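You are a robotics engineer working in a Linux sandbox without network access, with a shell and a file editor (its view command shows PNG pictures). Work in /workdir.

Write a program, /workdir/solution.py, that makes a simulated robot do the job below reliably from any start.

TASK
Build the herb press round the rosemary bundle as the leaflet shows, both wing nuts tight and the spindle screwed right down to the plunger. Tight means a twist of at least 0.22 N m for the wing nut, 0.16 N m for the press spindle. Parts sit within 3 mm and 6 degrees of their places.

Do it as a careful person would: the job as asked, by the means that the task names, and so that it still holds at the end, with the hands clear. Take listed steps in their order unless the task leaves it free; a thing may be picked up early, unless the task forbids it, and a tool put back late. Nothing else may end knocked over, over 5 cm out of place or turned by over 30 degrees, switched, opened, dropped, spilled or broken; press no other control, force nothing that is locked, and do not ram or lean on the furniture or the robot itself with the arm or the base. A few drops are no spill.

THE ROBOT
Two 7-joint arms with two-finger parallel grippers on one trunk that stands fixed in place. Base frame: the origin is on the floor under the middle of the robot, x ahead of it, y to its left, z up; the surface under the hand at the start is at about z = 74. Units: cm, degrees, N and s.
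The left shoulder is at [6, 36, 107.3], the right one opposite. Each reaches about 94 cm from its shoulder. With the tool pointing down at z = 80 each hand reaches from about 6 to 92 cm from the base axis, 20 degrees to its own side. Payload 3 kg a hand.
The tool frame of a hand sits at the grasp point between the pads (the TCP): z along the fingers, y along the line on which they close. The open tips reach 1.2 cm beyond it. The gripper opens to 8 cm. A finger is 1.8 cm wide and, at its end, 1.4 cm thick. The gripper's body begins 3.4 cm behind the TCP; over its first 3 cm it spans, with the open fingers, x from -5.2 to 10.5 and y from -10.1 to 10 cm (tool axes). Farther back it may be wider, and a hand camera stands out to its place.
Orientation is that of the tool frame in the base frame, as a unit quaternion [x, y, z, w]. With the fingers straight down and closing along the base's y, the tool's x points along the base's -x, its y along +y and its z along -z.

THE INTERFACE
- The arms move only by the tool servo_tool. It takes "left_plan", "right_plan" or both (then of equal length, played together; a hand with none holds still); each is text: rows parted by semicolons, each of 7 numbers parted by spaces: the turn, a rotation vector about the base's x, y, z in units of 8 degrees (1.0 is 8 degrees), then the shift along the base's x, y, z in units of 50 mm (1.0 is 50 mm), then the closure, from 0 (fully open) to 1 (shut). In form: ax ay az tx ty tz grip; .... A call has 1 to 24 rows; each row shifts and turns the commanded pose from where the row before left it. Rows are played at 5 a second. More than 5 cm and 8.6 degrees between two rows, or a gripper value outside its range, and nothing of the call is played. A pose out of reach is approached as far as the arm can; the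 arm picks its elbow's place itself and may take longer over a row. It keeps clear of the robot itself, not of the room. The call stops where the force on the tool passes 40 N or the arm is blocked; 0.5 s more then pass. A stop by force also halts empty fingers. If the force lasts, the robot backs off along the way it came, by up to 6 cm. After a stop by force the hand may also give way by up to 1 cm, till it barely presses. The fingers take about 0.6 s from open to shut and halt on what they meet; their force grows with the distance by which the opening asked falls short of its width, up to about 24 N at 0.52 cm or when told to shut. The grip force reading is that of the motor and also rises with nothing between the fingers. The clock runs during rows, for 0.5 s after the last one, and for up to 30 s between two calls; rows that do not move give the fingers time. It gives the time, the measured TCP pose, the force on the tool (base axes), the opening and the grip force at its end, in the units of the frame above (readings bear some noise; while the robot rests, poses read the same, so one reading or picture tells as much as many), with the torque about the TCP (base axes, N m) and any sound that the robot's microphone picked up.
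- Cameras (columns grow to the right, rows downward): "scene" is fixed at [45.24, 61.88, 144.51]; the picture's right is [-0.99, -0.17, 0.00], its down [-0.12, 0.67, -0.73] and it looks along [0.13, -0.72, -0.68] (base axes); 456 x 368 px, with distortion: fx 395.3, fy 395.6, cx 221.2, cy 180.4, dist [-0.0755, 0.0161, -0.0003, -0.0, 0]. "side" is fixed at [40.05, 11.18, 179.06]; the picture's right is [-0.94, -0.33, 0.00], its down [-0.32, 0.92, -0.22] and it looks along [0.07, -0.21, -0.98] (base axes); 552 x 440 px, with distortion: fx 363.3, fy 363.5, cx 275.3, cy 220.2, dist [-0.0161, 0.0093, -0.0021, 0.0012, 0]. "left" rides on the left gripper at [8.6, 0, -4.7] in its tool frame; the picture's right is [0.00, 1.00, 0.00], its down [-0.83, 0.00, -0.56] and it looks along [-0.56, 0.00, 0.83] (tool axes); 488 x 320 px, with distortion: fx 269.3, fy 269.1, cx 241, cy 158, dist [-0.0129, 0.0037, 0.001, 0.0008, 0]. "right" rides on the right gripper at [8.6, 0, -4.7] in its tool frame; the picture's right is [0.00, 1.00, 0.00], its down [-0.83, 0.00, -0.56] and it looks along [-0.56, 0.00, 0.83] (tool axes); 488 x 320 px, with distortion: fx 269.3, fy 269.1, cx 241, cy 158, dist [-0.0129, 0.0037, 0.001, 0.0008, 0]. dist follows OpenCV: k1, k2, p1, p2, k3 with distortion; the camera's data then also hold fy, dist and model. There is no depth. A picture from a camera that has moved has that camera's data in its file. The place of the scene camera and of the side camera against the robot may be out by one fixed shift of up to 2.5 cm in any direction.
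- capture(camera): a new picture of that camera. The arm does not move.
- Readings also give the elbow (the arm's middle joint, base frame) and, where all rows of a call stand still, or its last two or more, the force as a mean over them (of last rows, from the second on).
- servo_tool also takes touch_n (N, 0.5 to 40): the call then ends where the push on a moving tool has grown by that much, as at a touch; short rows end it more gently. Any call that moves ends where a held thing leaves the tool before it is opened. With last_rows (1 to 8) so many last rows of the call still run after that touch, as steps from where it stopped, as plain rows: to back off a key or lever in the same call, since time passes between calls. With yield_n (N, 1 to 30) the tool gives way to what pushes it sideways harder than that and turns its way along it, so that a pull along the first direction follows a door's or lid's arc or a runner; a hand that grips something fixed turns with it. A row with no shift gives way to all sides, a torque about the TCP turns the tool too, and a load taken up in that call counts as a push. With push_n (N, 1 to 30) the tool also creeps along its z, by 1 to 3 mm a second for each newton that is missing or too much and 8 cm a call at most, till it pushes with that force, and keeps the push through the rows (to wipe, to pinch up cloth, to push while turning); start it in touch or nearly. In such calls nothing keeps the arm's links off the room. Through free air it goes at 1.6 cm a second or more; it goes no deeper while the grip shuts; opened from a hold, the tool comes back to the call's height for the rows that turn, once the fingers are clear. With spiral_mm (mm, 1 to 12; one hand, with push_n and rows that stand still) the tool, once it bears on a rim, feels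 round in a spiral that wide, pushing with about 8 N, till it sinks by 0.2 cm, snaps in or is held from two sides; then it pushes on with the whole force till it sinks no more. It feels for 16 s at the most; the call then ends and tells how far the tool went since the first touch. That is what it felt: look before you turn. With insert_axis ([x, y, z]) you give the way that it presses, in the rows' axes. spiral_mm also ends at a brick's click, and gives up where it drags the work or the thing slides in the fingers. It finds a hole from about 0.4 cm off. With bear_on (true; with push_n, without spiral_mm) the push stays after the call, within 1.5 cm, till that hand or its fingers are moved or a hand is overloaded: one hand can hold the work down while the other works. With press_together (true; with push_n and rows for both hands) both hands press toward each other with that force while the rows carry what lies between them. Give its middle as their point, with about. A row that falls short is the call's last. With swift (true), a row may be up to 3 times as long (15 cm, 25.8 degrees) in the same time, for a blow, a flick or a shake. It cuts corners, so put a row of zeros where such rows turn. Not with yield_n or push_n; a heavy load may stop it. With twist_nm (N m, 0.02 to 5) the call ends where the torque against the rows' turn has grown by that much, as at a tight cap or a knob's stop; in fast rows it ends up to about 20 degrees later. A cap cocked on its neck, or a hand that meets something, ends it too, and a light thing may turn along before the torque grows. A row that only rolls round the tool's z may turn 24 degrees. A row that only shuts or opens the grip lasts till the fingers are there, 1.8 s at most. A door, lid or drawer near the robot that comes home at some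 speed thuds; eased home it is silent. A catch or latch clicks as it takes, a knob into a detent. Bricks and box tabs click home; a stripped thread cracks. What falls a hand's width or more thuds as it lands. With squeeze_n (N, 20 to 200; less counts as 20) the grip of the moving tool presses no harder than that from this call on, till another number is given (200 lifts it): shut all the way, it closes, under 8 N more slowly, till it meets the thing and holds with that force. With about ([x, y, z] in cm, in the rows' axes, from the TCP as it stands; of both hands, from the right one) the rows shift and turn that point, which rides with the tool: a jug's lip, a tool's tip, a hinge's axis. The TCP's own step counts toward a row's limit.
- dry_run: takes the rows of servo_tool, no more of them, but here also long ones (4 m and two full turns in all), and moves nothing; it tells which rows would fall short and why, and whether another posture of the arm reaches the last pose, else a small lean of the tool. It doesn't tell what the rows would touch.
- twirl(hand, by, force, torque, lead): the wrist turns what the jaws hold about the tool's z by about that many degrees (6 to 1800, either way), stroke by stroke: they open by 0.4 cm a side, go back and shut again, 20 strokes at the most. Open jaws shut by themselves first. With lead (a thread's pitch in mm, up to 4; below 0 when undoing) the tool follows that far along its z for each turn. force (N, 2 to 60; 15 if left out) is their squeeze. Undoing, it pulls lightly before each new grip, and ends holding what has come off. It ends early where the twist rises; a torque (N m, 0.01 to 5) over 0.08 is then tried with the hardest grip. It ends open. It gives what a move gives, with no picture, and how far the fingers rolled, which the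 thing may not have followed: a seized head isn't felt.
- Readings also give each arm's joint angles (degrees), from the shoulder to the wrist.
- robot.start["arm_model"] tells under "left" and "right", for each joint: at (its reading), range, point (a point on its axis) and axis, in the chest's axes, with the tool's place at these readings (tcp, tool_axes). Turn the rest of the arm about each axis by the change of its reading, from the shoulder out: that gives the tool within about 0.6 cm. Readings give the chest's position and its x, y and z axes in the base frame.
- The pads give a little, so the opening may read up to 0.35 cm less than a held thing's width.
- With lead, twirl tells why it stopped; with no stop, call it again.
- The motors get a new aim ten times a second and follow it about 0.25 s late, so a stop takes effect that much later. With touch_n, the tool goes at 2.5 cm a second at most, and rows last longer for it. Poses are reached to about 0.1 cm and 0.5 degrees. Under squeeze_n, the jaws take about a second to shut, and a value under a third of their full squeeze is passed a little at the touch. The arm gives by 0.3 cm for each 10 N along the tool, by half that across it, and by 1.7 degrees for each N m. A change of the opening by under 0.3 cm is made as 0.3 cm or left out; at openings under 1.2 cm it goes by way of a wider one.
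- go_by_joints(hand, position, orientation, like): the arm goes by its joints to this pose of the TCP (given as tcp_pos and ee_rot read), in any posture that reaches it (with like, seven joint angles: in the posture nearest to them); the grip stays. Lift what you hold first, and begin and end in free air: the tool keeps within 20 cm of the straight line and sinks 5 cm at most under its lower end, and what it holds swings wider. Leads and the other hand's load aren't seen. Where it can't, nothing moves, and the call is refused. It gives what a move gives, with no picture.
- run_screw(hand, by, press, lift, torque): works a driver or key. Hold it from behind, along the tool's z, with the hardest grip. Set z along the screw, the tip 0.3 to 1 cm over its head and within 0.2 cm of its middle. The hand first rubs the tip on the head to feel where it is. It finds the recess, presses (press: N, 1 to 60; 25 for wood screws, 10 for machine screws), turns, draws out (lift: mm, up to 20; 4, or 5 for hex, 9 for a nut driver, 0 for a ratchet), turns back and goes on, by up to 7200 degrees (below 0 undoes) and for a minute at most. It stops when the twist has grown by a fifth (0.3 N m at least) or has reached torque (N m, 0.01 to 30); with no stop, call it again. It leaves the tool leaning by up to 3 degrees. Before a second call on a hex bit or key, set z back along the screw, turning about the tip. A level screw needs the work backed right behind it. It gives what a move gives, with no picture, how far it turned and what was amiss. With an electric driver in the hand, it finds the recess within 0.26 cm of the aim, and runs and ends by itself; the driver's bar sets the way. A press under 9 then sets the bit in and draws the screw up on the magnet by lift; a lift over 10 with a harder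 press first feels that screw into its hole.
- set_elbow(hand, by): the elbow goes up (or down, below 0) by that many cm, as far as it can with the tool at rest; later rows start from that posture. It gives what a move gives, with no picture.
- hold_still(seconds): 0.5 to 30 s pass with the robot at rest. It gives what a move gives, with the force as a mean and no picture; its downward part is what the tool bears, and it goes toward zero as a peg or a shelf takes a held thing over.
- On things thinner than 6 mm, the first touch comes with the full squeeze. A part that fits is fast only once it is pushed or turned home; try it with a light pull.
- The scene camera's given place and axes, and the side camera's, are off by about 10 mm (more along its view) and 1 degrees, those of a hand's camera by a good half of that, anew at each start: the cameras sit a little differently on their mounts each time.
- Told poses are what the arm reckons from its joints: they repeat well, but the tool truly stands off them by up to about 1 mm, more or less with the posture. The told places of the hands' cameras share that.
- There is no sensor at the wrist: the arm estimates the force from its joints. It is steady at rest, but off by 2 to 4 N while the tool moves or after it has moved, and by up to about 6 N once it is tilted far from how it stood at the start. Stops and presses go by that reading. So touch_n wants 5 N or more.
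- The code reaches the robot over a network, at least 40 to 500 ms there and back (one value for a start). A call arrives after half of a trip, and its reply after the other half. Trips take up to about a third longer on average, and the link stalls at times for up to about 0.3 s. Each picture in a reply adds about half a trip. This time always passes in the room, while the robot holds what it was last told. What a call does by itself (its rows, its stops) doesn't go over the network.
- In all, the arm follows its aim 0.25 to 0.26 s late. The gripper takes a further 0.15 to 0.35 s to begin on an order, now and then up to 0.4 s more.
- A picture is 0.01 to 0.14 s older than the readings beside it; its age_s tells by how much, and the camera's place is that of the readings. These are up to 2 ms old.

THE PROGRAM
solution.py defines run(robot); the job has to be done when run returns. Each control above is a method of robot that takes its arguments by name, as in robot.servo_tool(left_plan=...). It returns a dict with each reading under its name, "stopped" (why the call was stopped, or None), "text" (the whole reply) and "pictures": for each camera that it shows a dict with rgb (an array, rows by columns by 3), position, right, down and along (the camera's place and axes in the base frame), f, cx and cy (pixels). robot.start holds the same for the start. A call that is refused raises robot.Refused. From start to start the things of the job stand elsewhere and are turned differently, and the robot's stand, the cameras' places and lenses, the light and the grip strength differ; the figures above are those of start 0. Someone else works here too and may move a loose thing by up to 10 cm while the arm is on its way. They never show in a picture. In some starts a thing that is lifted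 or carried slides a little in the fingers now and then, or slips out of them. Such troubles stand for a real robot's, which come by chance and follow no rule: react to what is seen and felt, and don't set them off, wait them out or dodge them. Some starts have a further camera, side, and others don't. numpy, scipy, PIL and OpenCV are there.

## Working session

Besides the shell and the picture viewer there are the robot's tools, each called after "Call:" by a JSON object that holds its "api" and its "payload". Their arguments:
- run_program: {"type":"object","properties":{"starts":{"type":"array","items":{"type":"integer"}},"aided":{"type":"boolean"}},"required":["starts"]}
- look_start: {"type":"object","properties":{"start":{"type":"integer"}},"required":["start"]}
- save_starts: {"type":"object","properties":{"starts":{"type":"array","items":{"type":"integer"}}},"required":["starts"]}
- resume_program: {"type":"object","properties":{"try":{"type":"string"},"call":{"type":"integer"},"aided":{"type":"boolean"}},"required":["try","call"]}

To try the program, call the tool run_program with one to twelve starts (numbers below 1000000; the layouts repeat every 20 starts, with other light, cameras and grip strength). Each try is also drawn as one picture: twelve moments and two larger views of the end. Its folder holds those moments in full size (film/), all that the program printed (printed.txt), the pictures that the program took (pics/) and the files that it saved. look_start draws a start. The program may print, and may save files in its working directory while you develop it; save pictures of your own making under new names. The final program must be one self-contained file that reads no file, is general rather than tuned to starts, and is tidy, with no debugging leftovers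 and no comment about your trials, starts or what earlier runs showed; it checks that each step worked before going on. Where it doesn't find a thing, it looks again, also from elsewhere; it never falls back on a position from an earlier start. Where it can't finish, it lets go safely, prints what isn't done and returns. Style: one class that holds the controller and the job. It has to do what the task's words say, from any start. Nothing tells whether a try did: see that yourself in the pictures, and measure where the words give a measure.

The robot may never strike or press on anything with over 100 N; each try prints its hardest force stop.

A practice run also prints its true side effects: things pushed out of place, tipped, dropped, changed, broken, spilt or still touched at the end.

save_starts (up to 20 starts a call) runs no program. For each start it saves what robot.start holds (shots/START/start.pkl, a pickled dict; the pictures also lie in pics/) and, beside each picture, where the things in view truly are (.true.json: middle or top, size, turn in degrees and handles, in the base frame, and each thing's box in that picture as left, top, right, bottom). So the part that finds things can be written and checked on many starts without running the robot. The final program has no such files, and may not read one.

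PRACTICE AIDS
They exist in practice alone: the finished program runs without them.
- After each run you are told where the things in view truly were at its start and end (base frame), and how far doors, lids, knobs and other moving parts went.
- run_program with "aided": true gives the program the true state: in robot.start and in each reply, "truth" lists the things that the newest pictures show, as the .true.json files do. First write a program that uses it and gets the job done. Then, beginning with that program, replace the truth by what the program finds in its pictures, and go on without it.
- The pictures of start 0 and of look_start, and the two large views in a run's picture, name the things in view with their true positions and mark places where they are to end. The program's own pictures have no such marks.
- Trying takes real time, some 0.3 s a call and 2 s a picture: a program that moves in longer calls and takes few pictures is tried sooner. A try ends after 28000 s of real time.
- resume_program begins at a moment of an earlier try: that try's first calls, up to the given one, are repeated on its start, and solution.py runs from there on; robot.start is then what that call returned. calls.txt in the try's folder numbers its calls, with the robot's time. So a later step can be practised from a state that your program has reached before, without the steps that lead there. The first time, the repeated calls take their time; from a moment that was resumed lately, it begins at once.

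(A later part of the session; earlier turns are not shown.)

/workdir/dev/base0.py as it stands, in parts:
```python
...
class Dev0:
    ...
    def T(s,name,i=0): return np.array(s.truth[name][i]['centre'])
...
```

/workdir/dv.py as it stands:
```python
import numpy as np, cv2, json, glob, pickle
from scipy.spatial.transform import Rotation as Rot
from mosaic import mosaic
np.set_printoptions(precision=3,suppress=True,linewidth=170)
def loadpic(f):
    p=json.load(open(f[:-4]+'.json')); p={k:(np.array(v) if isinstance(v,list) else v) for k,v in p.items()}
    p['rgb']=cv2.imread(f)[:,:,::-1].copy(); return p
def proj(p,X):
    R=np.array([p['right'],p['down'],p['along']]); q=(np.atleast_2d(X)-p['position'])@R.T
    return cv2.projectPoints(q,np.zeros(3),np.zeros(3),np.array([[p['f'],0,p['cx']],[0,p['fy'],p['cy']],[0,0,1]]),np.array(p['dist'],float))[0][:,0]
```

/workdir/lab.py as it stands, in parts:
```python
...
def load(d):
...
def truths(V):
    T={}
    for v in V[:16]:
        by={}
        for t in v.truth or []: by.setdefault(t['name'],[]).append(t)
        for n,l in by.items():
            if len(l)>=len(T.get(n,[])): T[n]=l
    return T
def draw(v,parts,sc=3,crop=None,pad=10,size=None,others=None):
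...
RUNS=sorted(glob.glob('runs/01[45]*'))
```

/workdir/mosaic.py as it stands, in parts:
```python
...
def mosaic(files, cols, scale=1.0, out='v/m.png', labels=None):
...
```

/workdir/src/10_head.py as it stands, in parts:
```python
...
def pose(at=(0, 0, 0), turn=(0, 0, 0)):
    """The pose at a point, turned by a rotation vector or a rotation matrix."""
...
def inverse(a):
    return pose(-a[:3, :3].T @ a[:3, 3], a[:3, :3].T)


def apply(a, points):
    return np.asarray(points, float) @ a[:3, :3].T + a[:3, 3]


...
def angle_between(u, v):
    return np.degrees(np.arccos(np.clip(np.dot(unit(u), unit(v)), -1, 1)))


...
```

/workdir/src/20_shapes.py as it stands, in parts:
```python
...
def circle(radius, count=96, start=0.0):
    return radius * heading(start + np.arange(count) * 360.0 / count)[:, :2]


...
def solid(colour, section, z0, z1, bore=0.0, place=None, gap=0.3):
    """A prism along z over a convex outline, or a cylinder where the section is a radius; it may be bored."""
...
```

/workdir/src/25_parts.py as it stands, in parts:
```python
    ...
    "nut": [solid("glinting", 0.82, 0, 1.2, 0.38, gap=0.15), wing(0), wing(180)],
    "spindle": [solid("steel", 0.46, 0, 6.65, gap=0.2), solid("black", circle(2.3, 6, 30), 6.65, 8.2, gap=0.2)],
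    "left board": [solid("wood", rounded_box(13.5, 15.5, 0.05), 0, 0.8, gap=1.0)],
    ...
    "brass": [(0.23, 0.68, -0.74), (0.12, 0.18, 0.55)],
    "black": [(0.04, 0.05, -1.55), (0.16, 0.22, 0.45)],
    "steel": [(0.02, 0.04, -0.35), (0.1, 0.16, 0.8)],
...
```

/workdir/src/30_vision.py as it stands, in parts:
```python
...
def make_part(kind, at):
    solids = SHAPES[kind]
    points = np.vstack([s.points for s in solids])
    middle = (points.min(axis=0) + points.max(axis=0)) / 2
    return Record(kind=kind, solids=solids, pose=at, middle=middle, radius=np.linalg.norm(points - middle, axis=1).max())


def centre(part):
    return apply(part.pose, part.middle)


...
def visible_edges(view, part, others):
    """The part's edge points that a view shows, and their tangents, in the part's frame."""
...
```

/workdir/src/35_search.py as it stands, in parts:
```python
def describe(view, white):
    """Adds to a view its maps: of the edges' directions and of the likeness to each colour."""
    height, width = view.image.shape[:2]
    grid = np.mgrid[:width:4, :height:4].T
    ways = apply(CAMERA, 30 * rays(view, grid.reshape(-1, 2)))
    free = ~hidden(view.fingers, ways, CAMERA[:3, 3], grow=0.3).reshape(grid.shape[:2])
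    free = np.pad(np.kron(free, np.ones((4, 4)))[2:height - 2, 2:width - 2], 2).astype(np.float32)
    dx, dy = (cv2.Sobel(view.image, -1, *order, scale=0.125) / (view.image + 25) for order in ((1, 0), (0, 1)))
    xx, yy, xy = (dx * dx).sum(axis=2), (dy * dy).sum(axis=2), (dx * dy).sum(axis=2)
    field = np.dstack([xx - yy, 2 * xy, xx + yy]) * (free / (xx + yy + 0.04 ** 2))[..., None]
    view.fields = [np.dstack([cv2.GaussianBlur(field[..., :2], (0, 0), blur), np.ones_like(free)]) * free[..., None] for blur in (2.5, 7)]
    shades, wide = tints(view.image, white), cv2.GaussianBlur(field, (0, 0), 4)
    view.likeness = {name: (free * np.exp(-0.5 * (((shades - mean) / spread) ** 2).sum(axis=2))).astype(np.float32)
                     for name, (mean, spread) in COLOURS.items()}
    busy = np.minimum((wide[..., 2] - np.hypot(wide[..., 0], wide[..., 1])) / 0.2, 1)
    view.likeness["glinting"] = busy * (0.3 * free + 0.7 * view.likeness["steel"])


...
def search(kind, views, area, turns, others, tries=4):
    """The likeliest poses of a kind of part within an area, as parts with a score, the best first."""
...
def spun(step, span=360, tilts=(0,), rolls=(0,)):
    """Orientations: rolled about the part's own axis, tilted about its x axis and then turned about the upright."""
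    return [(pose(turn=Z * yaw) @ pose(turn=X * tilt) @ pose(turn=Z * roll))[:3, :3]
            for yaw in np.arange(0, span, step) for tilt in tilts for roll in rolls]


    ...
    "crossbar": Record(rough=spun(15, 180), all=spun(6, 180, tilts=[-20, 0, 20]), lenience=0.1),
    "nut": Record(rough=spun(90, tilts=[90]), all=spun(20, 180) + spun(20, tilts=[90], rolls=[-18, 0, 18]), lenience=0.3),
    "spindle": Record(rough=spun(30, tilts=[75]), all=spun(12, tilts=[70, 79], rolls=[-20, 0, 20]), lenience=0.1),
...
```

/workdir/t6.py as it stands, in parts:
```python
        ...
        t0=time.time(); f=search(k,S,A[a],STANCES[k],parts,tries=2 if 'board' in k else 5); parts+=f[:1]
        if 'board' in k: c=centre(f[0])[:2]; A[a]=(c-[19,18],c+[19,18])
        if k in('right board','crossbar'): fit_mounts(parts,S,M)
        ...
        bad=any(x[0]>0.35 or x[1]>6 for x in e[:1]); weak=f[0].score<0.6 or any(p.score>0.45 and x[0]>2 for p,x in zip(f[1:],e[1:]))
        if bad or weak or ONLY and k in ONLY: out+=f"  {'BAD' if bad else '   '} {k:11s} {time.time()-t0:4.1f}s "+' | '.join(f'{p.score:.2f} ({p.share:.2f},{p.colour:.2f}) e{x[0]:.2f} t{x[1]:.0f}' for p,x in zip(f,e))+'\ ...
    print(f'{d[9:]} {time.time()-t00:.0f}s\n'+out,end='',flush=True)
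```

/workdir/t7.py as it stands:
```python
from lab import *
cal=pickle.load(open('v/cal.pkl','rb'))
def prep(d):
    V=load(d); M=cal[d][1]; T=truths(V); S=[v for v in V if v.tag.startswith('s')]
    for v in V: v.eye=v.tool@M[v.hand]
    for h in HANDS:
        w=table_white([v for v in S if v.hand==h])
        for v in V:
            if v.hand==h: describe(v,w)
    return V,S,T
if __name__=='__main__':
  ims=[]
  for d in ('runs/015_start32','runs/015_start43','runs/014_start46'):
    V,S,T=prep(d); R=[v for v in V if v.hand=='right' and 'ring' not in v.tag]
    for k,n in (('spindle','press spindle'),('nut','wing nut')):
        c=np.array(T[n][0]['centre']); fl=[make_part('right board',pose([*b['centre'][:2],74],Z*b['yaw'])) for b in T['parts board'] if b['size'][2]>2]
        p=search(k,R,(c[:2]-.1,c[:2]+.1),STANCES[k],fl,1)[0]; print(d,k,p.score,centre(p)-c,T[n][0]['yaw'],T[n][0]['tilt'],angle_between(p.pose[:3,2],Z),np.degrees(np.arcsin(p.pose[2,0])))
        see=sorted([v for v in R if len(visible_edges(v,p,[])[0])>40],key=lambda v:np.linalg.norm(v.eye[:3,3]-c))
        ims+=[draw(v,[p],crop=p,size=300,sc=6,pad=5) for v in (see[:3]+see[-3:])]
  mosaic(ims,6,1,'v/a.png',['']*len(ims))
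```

View /workdir/v/a.png

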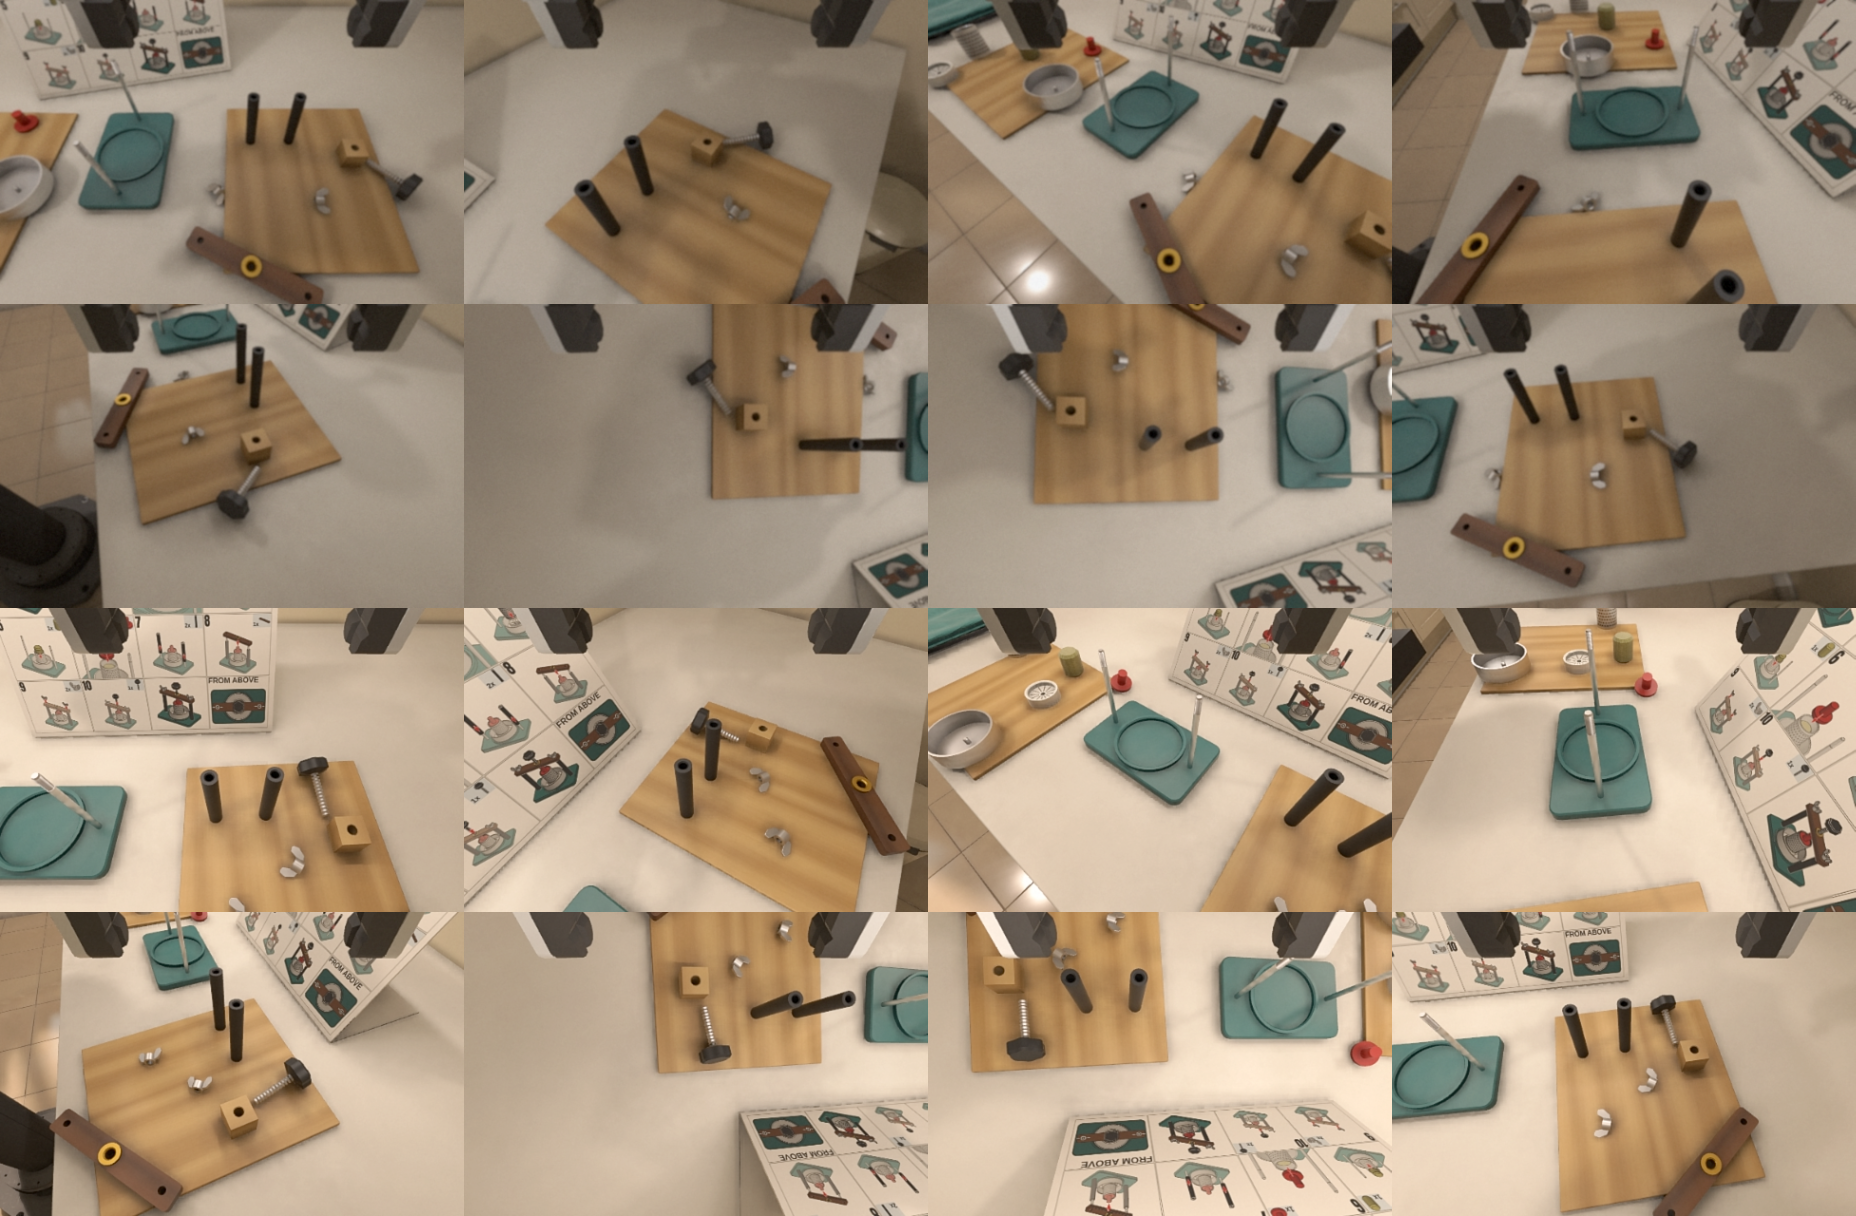

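```bash
cd /workdir && python - <<'E'
s=open('src/25_parts.py').read()
s=s.replace('solid("steel", 0.46, 0, 6.65','solid("glinting", 0.46, 0, 6.65').replace('"black": [(0.04, 0.05, -1.55), (0.16, 0.22, 0.45)]','"black": [(0.04, 0.05, -1.45), (0.14, 0.2, 0.5)]')
open('src/25_parts.py','w').write(s)
s=open('src/35_search.py').read()
s=s.replace('all=spun(20, 180) + spun(20, tilts=[90], rolls=[-18, 0, 18]), lenience=0.3)','lenience=0.3,\n                  all=spun(20, 180) + spun(20, tilts=[90], rolls=[-18, 0, 18]) + spun(20, tilts=[123]))')
s=s.replace('''    busy = np.minimum((wide[..., 2] - np.hypot(wide[..., 0], wide[..., 1])) / 0.2, 1)
    view.likeness["glinting"] = busy * (0.3 * free + 0.7 * view.likeness["steel"])
''','''    busy = np.minimum((wide[..., 2] - np.hypot(wide[..., 0], wide[..., 1])) / 0.15, 1)
    view.likeness["glinting"] = busy * (0.3 * free + 0.7 * view.likeness["steel"])
''')
open('src/35_search.py','w').write(s)
s=open('t6.py').read()
s=s.replace("A[a]=(c-[19,18],c+[19,18])","A[a]=(c-[17,18],c+[18,18])").replace("else 5)","else 8)").replace("zip(f,e))+","zip(f[:4],e))+")
open('t6.py','w').write(s)
E
export OMP_NUM_THREADS=1 OPENBLAS_NUM_THREADS=1; (python t6.py 0 2 > v/o1.txt & python t6.py 1 2 > v/o2.txt; wait); cat v/o1.txt v/o2.txt
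python - <<'E'
from lab import *
cal=pickle.load(open('v/cal.pkl','rb')); ims=[]
for d in RUNS[:12]:
    c=np.vstack(cal[d][2]); T=truths(load(d)); im=np.full((330,480,3),255,np.uint8)
    for p in c:
        if p[2]>76.5:
            col=tuple(int(x) for x in cv2.applyColorMap(np.uint8([[np.clip((p[2]-74)/27*255,0,255)]]),cv2.COLORMAP_JET)[0,0])
            cv2.circle(im,(int(240-p[1]*3.5),int(330-(p[0]-30)*3.5)),1,col,-1)
    for l in T.get('leaflet',[]):
        q=apply(pose(l['centre'],Z*l['yaw']),[[21,9.65,0],[-21,9.65,0],[-21,-9.65,0],[21,-9.65,0]]); cv2.polylines(im,[np.int32(np.c_[240-q[:,1]*3.5,330-(q[:,0]-30)*3.5])],True,(0,0,0))
    ims.append(im)
mosaic(ims,4,1,'v/a.png',[d[9:] for d in RUNS[:12]])
E
```

```text
start10 27s
start46 36s
start20 27s
      right board  6.5s 0.68 (0.48,0.72) e0.04 t0 | 0.47 (0.33,0.76) e2.09 t0
start27 35s
      right board  6.6s 0.75 (0.52,0.77) e0.09 t0 | 0.52 (0.36,0.70) e5.39 t0
  BAD nut          3.5s 1.08 (0.76,0.75) e0.50 t4 | 0.69 (0.49,0.81) e0.19 t3 | 0.46 (0.35,0.32) e20.94 t28 | 0.40 (0.28,0.49) e22.96 t9
      nut          5.9s 0.69 (0.49,0.81) e0.19 t3 | 0.47 (0.33,0.49) e23.31 t72 | 0.46 (0.35,0.32) e20.94 t28 | 0.40 (0.28,0.49) e22.96 t9
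start30 28s
start32 29s
      left board   3.5s 0.77 (0.54,0.73) e0.06 t0 | 0.51 (0.36,0.79) e5.30 t0
start36 30s
start39 42s
      right board  6.9s 0.52 (0.37,0.70) e0.05 t0 | 0.37 (0.26,0.80) e5.78 t1
  BAD nut          6.1s 0.42 (0.29,0.43) e14.96 t13 | 0.42 (0.29,0.90) e0.95 t23 | 0.41 (0.29,0.34) e11.34 t46 | 0.40 (0.28,0.67) e7.13 t5
start23 38s
  BAD nut          5.4s 0.75 (0.53,0.83) e0.12 t6 | 0.44 (0.31,0.72) e18.02 t2 | 0.35 (0.25,0.78) e17.65 t80 | 0.33 (0.23,0.90) e19.04 t0
start78 27s
      nut          2.8s 0.98 (0.69,0.79) e0.13 t2 | 0.68 (0.48,0.46) e18.24 t13 | 0.45 (0.31,0.58) e10.72 t4 | 0.39 (0.27,0.50) e0.56 t12
start24 40s
      right board  6.7s 0.59 (0.41,0.78) e0.04 t0 | 0.54 (0.38,0.77) e0.30 t0
      spindle      9.7s 0.79 (0.55,0.74) e0.23 t1 | 0.77 (0.54,0.71) e0.23 t0 | 0.49 (0.34,0.58) e2.57 t12 | 0.49 (0.34,0.59) e2.02 t10
start29 40s
start31 28s
      right board  6.7s 0.77 (0.54,0.76) e0.01 t0 | 0.49 (0.34,0.70) e6.72 t1
start35 30s
      right board  6.7s 0.59 (0.41,0.80) e0.06 t0 | 0.59 (0.41,0.80) e0.10 t0
start38 29s
start43 38s
      nut          5.7s 0.73 (0.51,0.82) e0.12 t1 | 0.52 (0.37,0.43) e22.94 t11 | 0.47 (0.33,0.58) e18.21 t5 | 0.41 (0.29,0.52) e18.43 t38
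```

View /workdir/v/a.png

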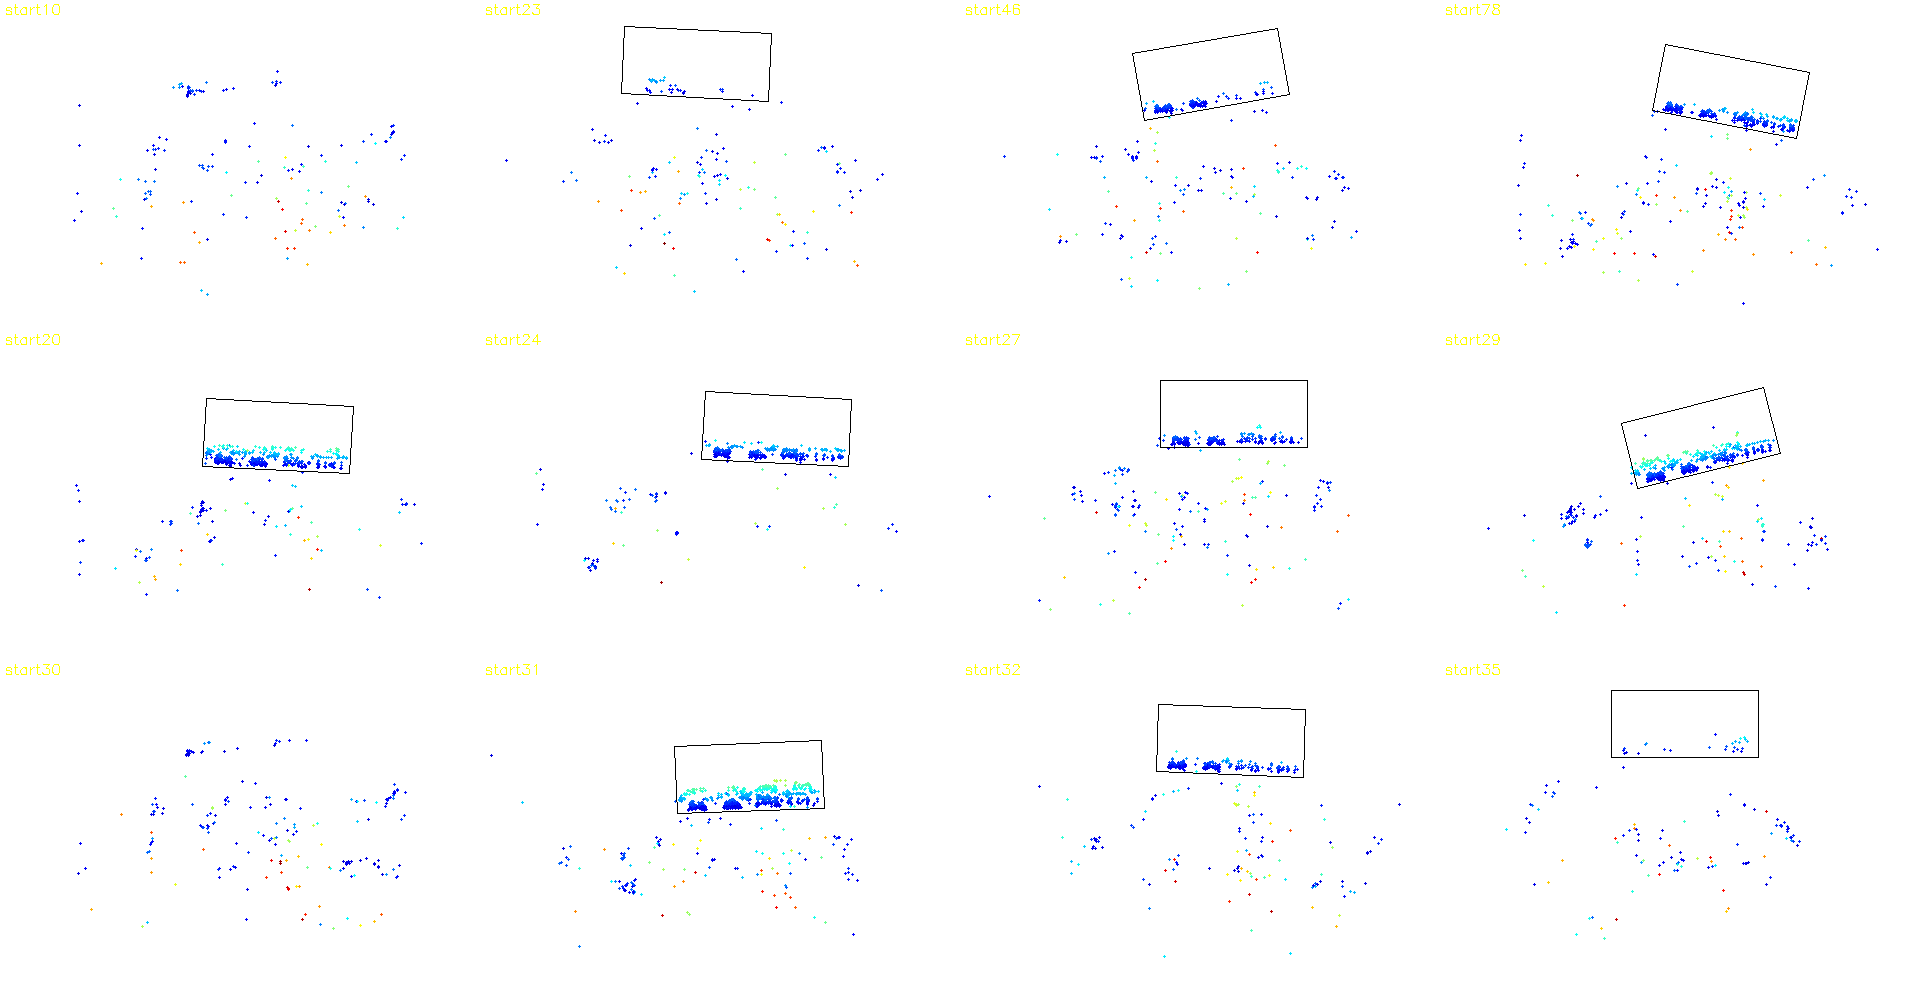

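```bash
cd /workdir && python - <<'E'
from t7 import *
ims=[]
for d,i in (('runs/015_start39',0),('runs/015_start27',0),('runs/015_start27',1)):
    V,S,T=prep(d); R=[v for v in V if v.hand=='right' and 'ring' not in v.tag]
    t=T['wing nut'][i]; c=np.array(t['centre']); print(t,[ [(x['centre'],x['yaw'],x['tilt']) for x in v.truth if x['name']=='wing nut' and np.linalg.norm(c-x['centre'])<3] for v in V[::3]])
    fl=[make_part('right board',pose([*b['centre'][:2],74],Z*b['yaw'])) for b in T['parts board'] if b['size'][2]>2]
    p=search('nut',R,(c[:2]-.1,c[:2]+.1),STANCES['nut'],fl,1)[0]; print(d,p.score,centre(p)-c,angle_between(p.pose[:3,2],Z),np.degrees(np.arcsin(p.pose[2,0])))
    print(apply(inverse(fl[0].pose)@p.pose,[[0,0,0],[0,0,1.2],[2,0,1.4],[-2,0,1.4]]))
    see=sorted([v for v in R if len(visible_edges(v,p,[])[0])>40],key=lambda v:np.linalg.norm(v.eye[:3,3]-c))
    ims+=[draw(v,[p],crop=p,size=380,sc=6,pad=16) for v in (see[:5])]
mosaic(ims,5,1,'v/a.png',['']*len(ims))
E
```

```text
{'name': 'wing nut', 'centre': [62.0, -6.4, 74.8], 'size': [4.0, 1.7, 2.2], 'yaw': -145.0, 'tilt': 123, 'foot_top_z': [73.5, 76.1]} [[([62.0, -6.4, 74.8], -145.0, 123)], [([62.0, -6.4, 74.8], -145.0, 123)], [([62.0, -6.4, 74.8], -145.0, 123)], [([62.0, -6.4, 74.8], -145.0, 123)], [([62.0, -6.4, 74.8], -145.0, 123)], [([62.0, -6.4, 74.8], -145.0, 123)], [([62.0, -6.4, 74.8], -145.0, 123)], [([62.0, -6.4, 74.8], -145.0, 123)], [([62.0, -6.4, 74.8], -145.0, 123)], [([62.0, -6.4, 74.8], -145.0, 123)]]
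runs/015_start39 0.5582962863681625 [-0.052  0.027 -0.043] 121.35735773912641 -1.1400994215338158
[[-14.063  -2.925   1.323]
 [-14.907  -3.507   0.698]
 [-13.892  -5.236   0.555]
 [-16.203  -1.972   0.634]]
{'name': 'wing nut', 'centre': [65.5, -12.7, 75.6], 'size': [4.0, 1.7, 2.2], 'yaw': -63.0, 'tilt': 83, 'foot_top_z': [73.4, 77.7]} [[([65.5, -12.7, 75.6], -63.0, 83)], [([65.5, -12.7, 75.6], -63.0, 83)], [([65.5, -12.7, 75.6], -63.0, 83)], [([65.5, -12.7, 75.6], -63.0, 83)], [([65.5, -12.7, 75.6], -63.0, 83)], [([65.5, -12.7, 75.6], -63.0, 83)], [([65.5, -12.7, 75.6], -63.0, 83)], [([65.5, -12.7, 75.6], -63.0, 83)], [([65.5, -12.7, 75.6], -63.0, 83)], [([65.5, -12.7, 75.6], -63.0, 83)]]
runs/015_start27 0.4938913951684754 [ 0.181  0.253 -0.657] 99.60776203344894 25.224677458122496
[[-14.353  -2.803   1.124]
 [-13.88   -3.887   0.924]
 [-12.091  -3.479   1.743]
 [-15.513  -4.656   0.038]]
{'name': 'wing nut', 'centre': [68.6, -18.9, 75.6], 'size': [4.0, 1.7, 2.2], 'yaw': 124.0, 'tilt': 90, 'foot_top_z': [74.2, 77.0]} [[([68.6, -18.9, 75.6], 124.0, 90)], [([68.6, -18.9, 75.6], 124.0, 90)], [([68.6, -18.9, 75.6], 124.0, 90)], [([68.6, -18.9, 75.6], 124.0, 90)], [([68.6, -18.9, 75.6], 124.0, 90)], [([68.6, -18.9, 75.6], 124.0, 90)], [([68.6, -18.9, 75.6], 124.0, 90)], [([68.6, -18.9, 75.6], 124.0, 90)], [([68.6, -18.9, 75.6], 124.0, 90)], [([68.6, -18.9, 75.6], 124.0, 90)]]
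runs/015_start27 1.0398646764992951 [-0.029  0.001 -0.022] 87.69489575028435 -18.576403418070086
[[-6.701 -2.546  1.535]
 [-7.258 -1.484  1.583]
 [-9.042 -2.165  0.954]
 [-5.661 -0.449  2.228]]
```

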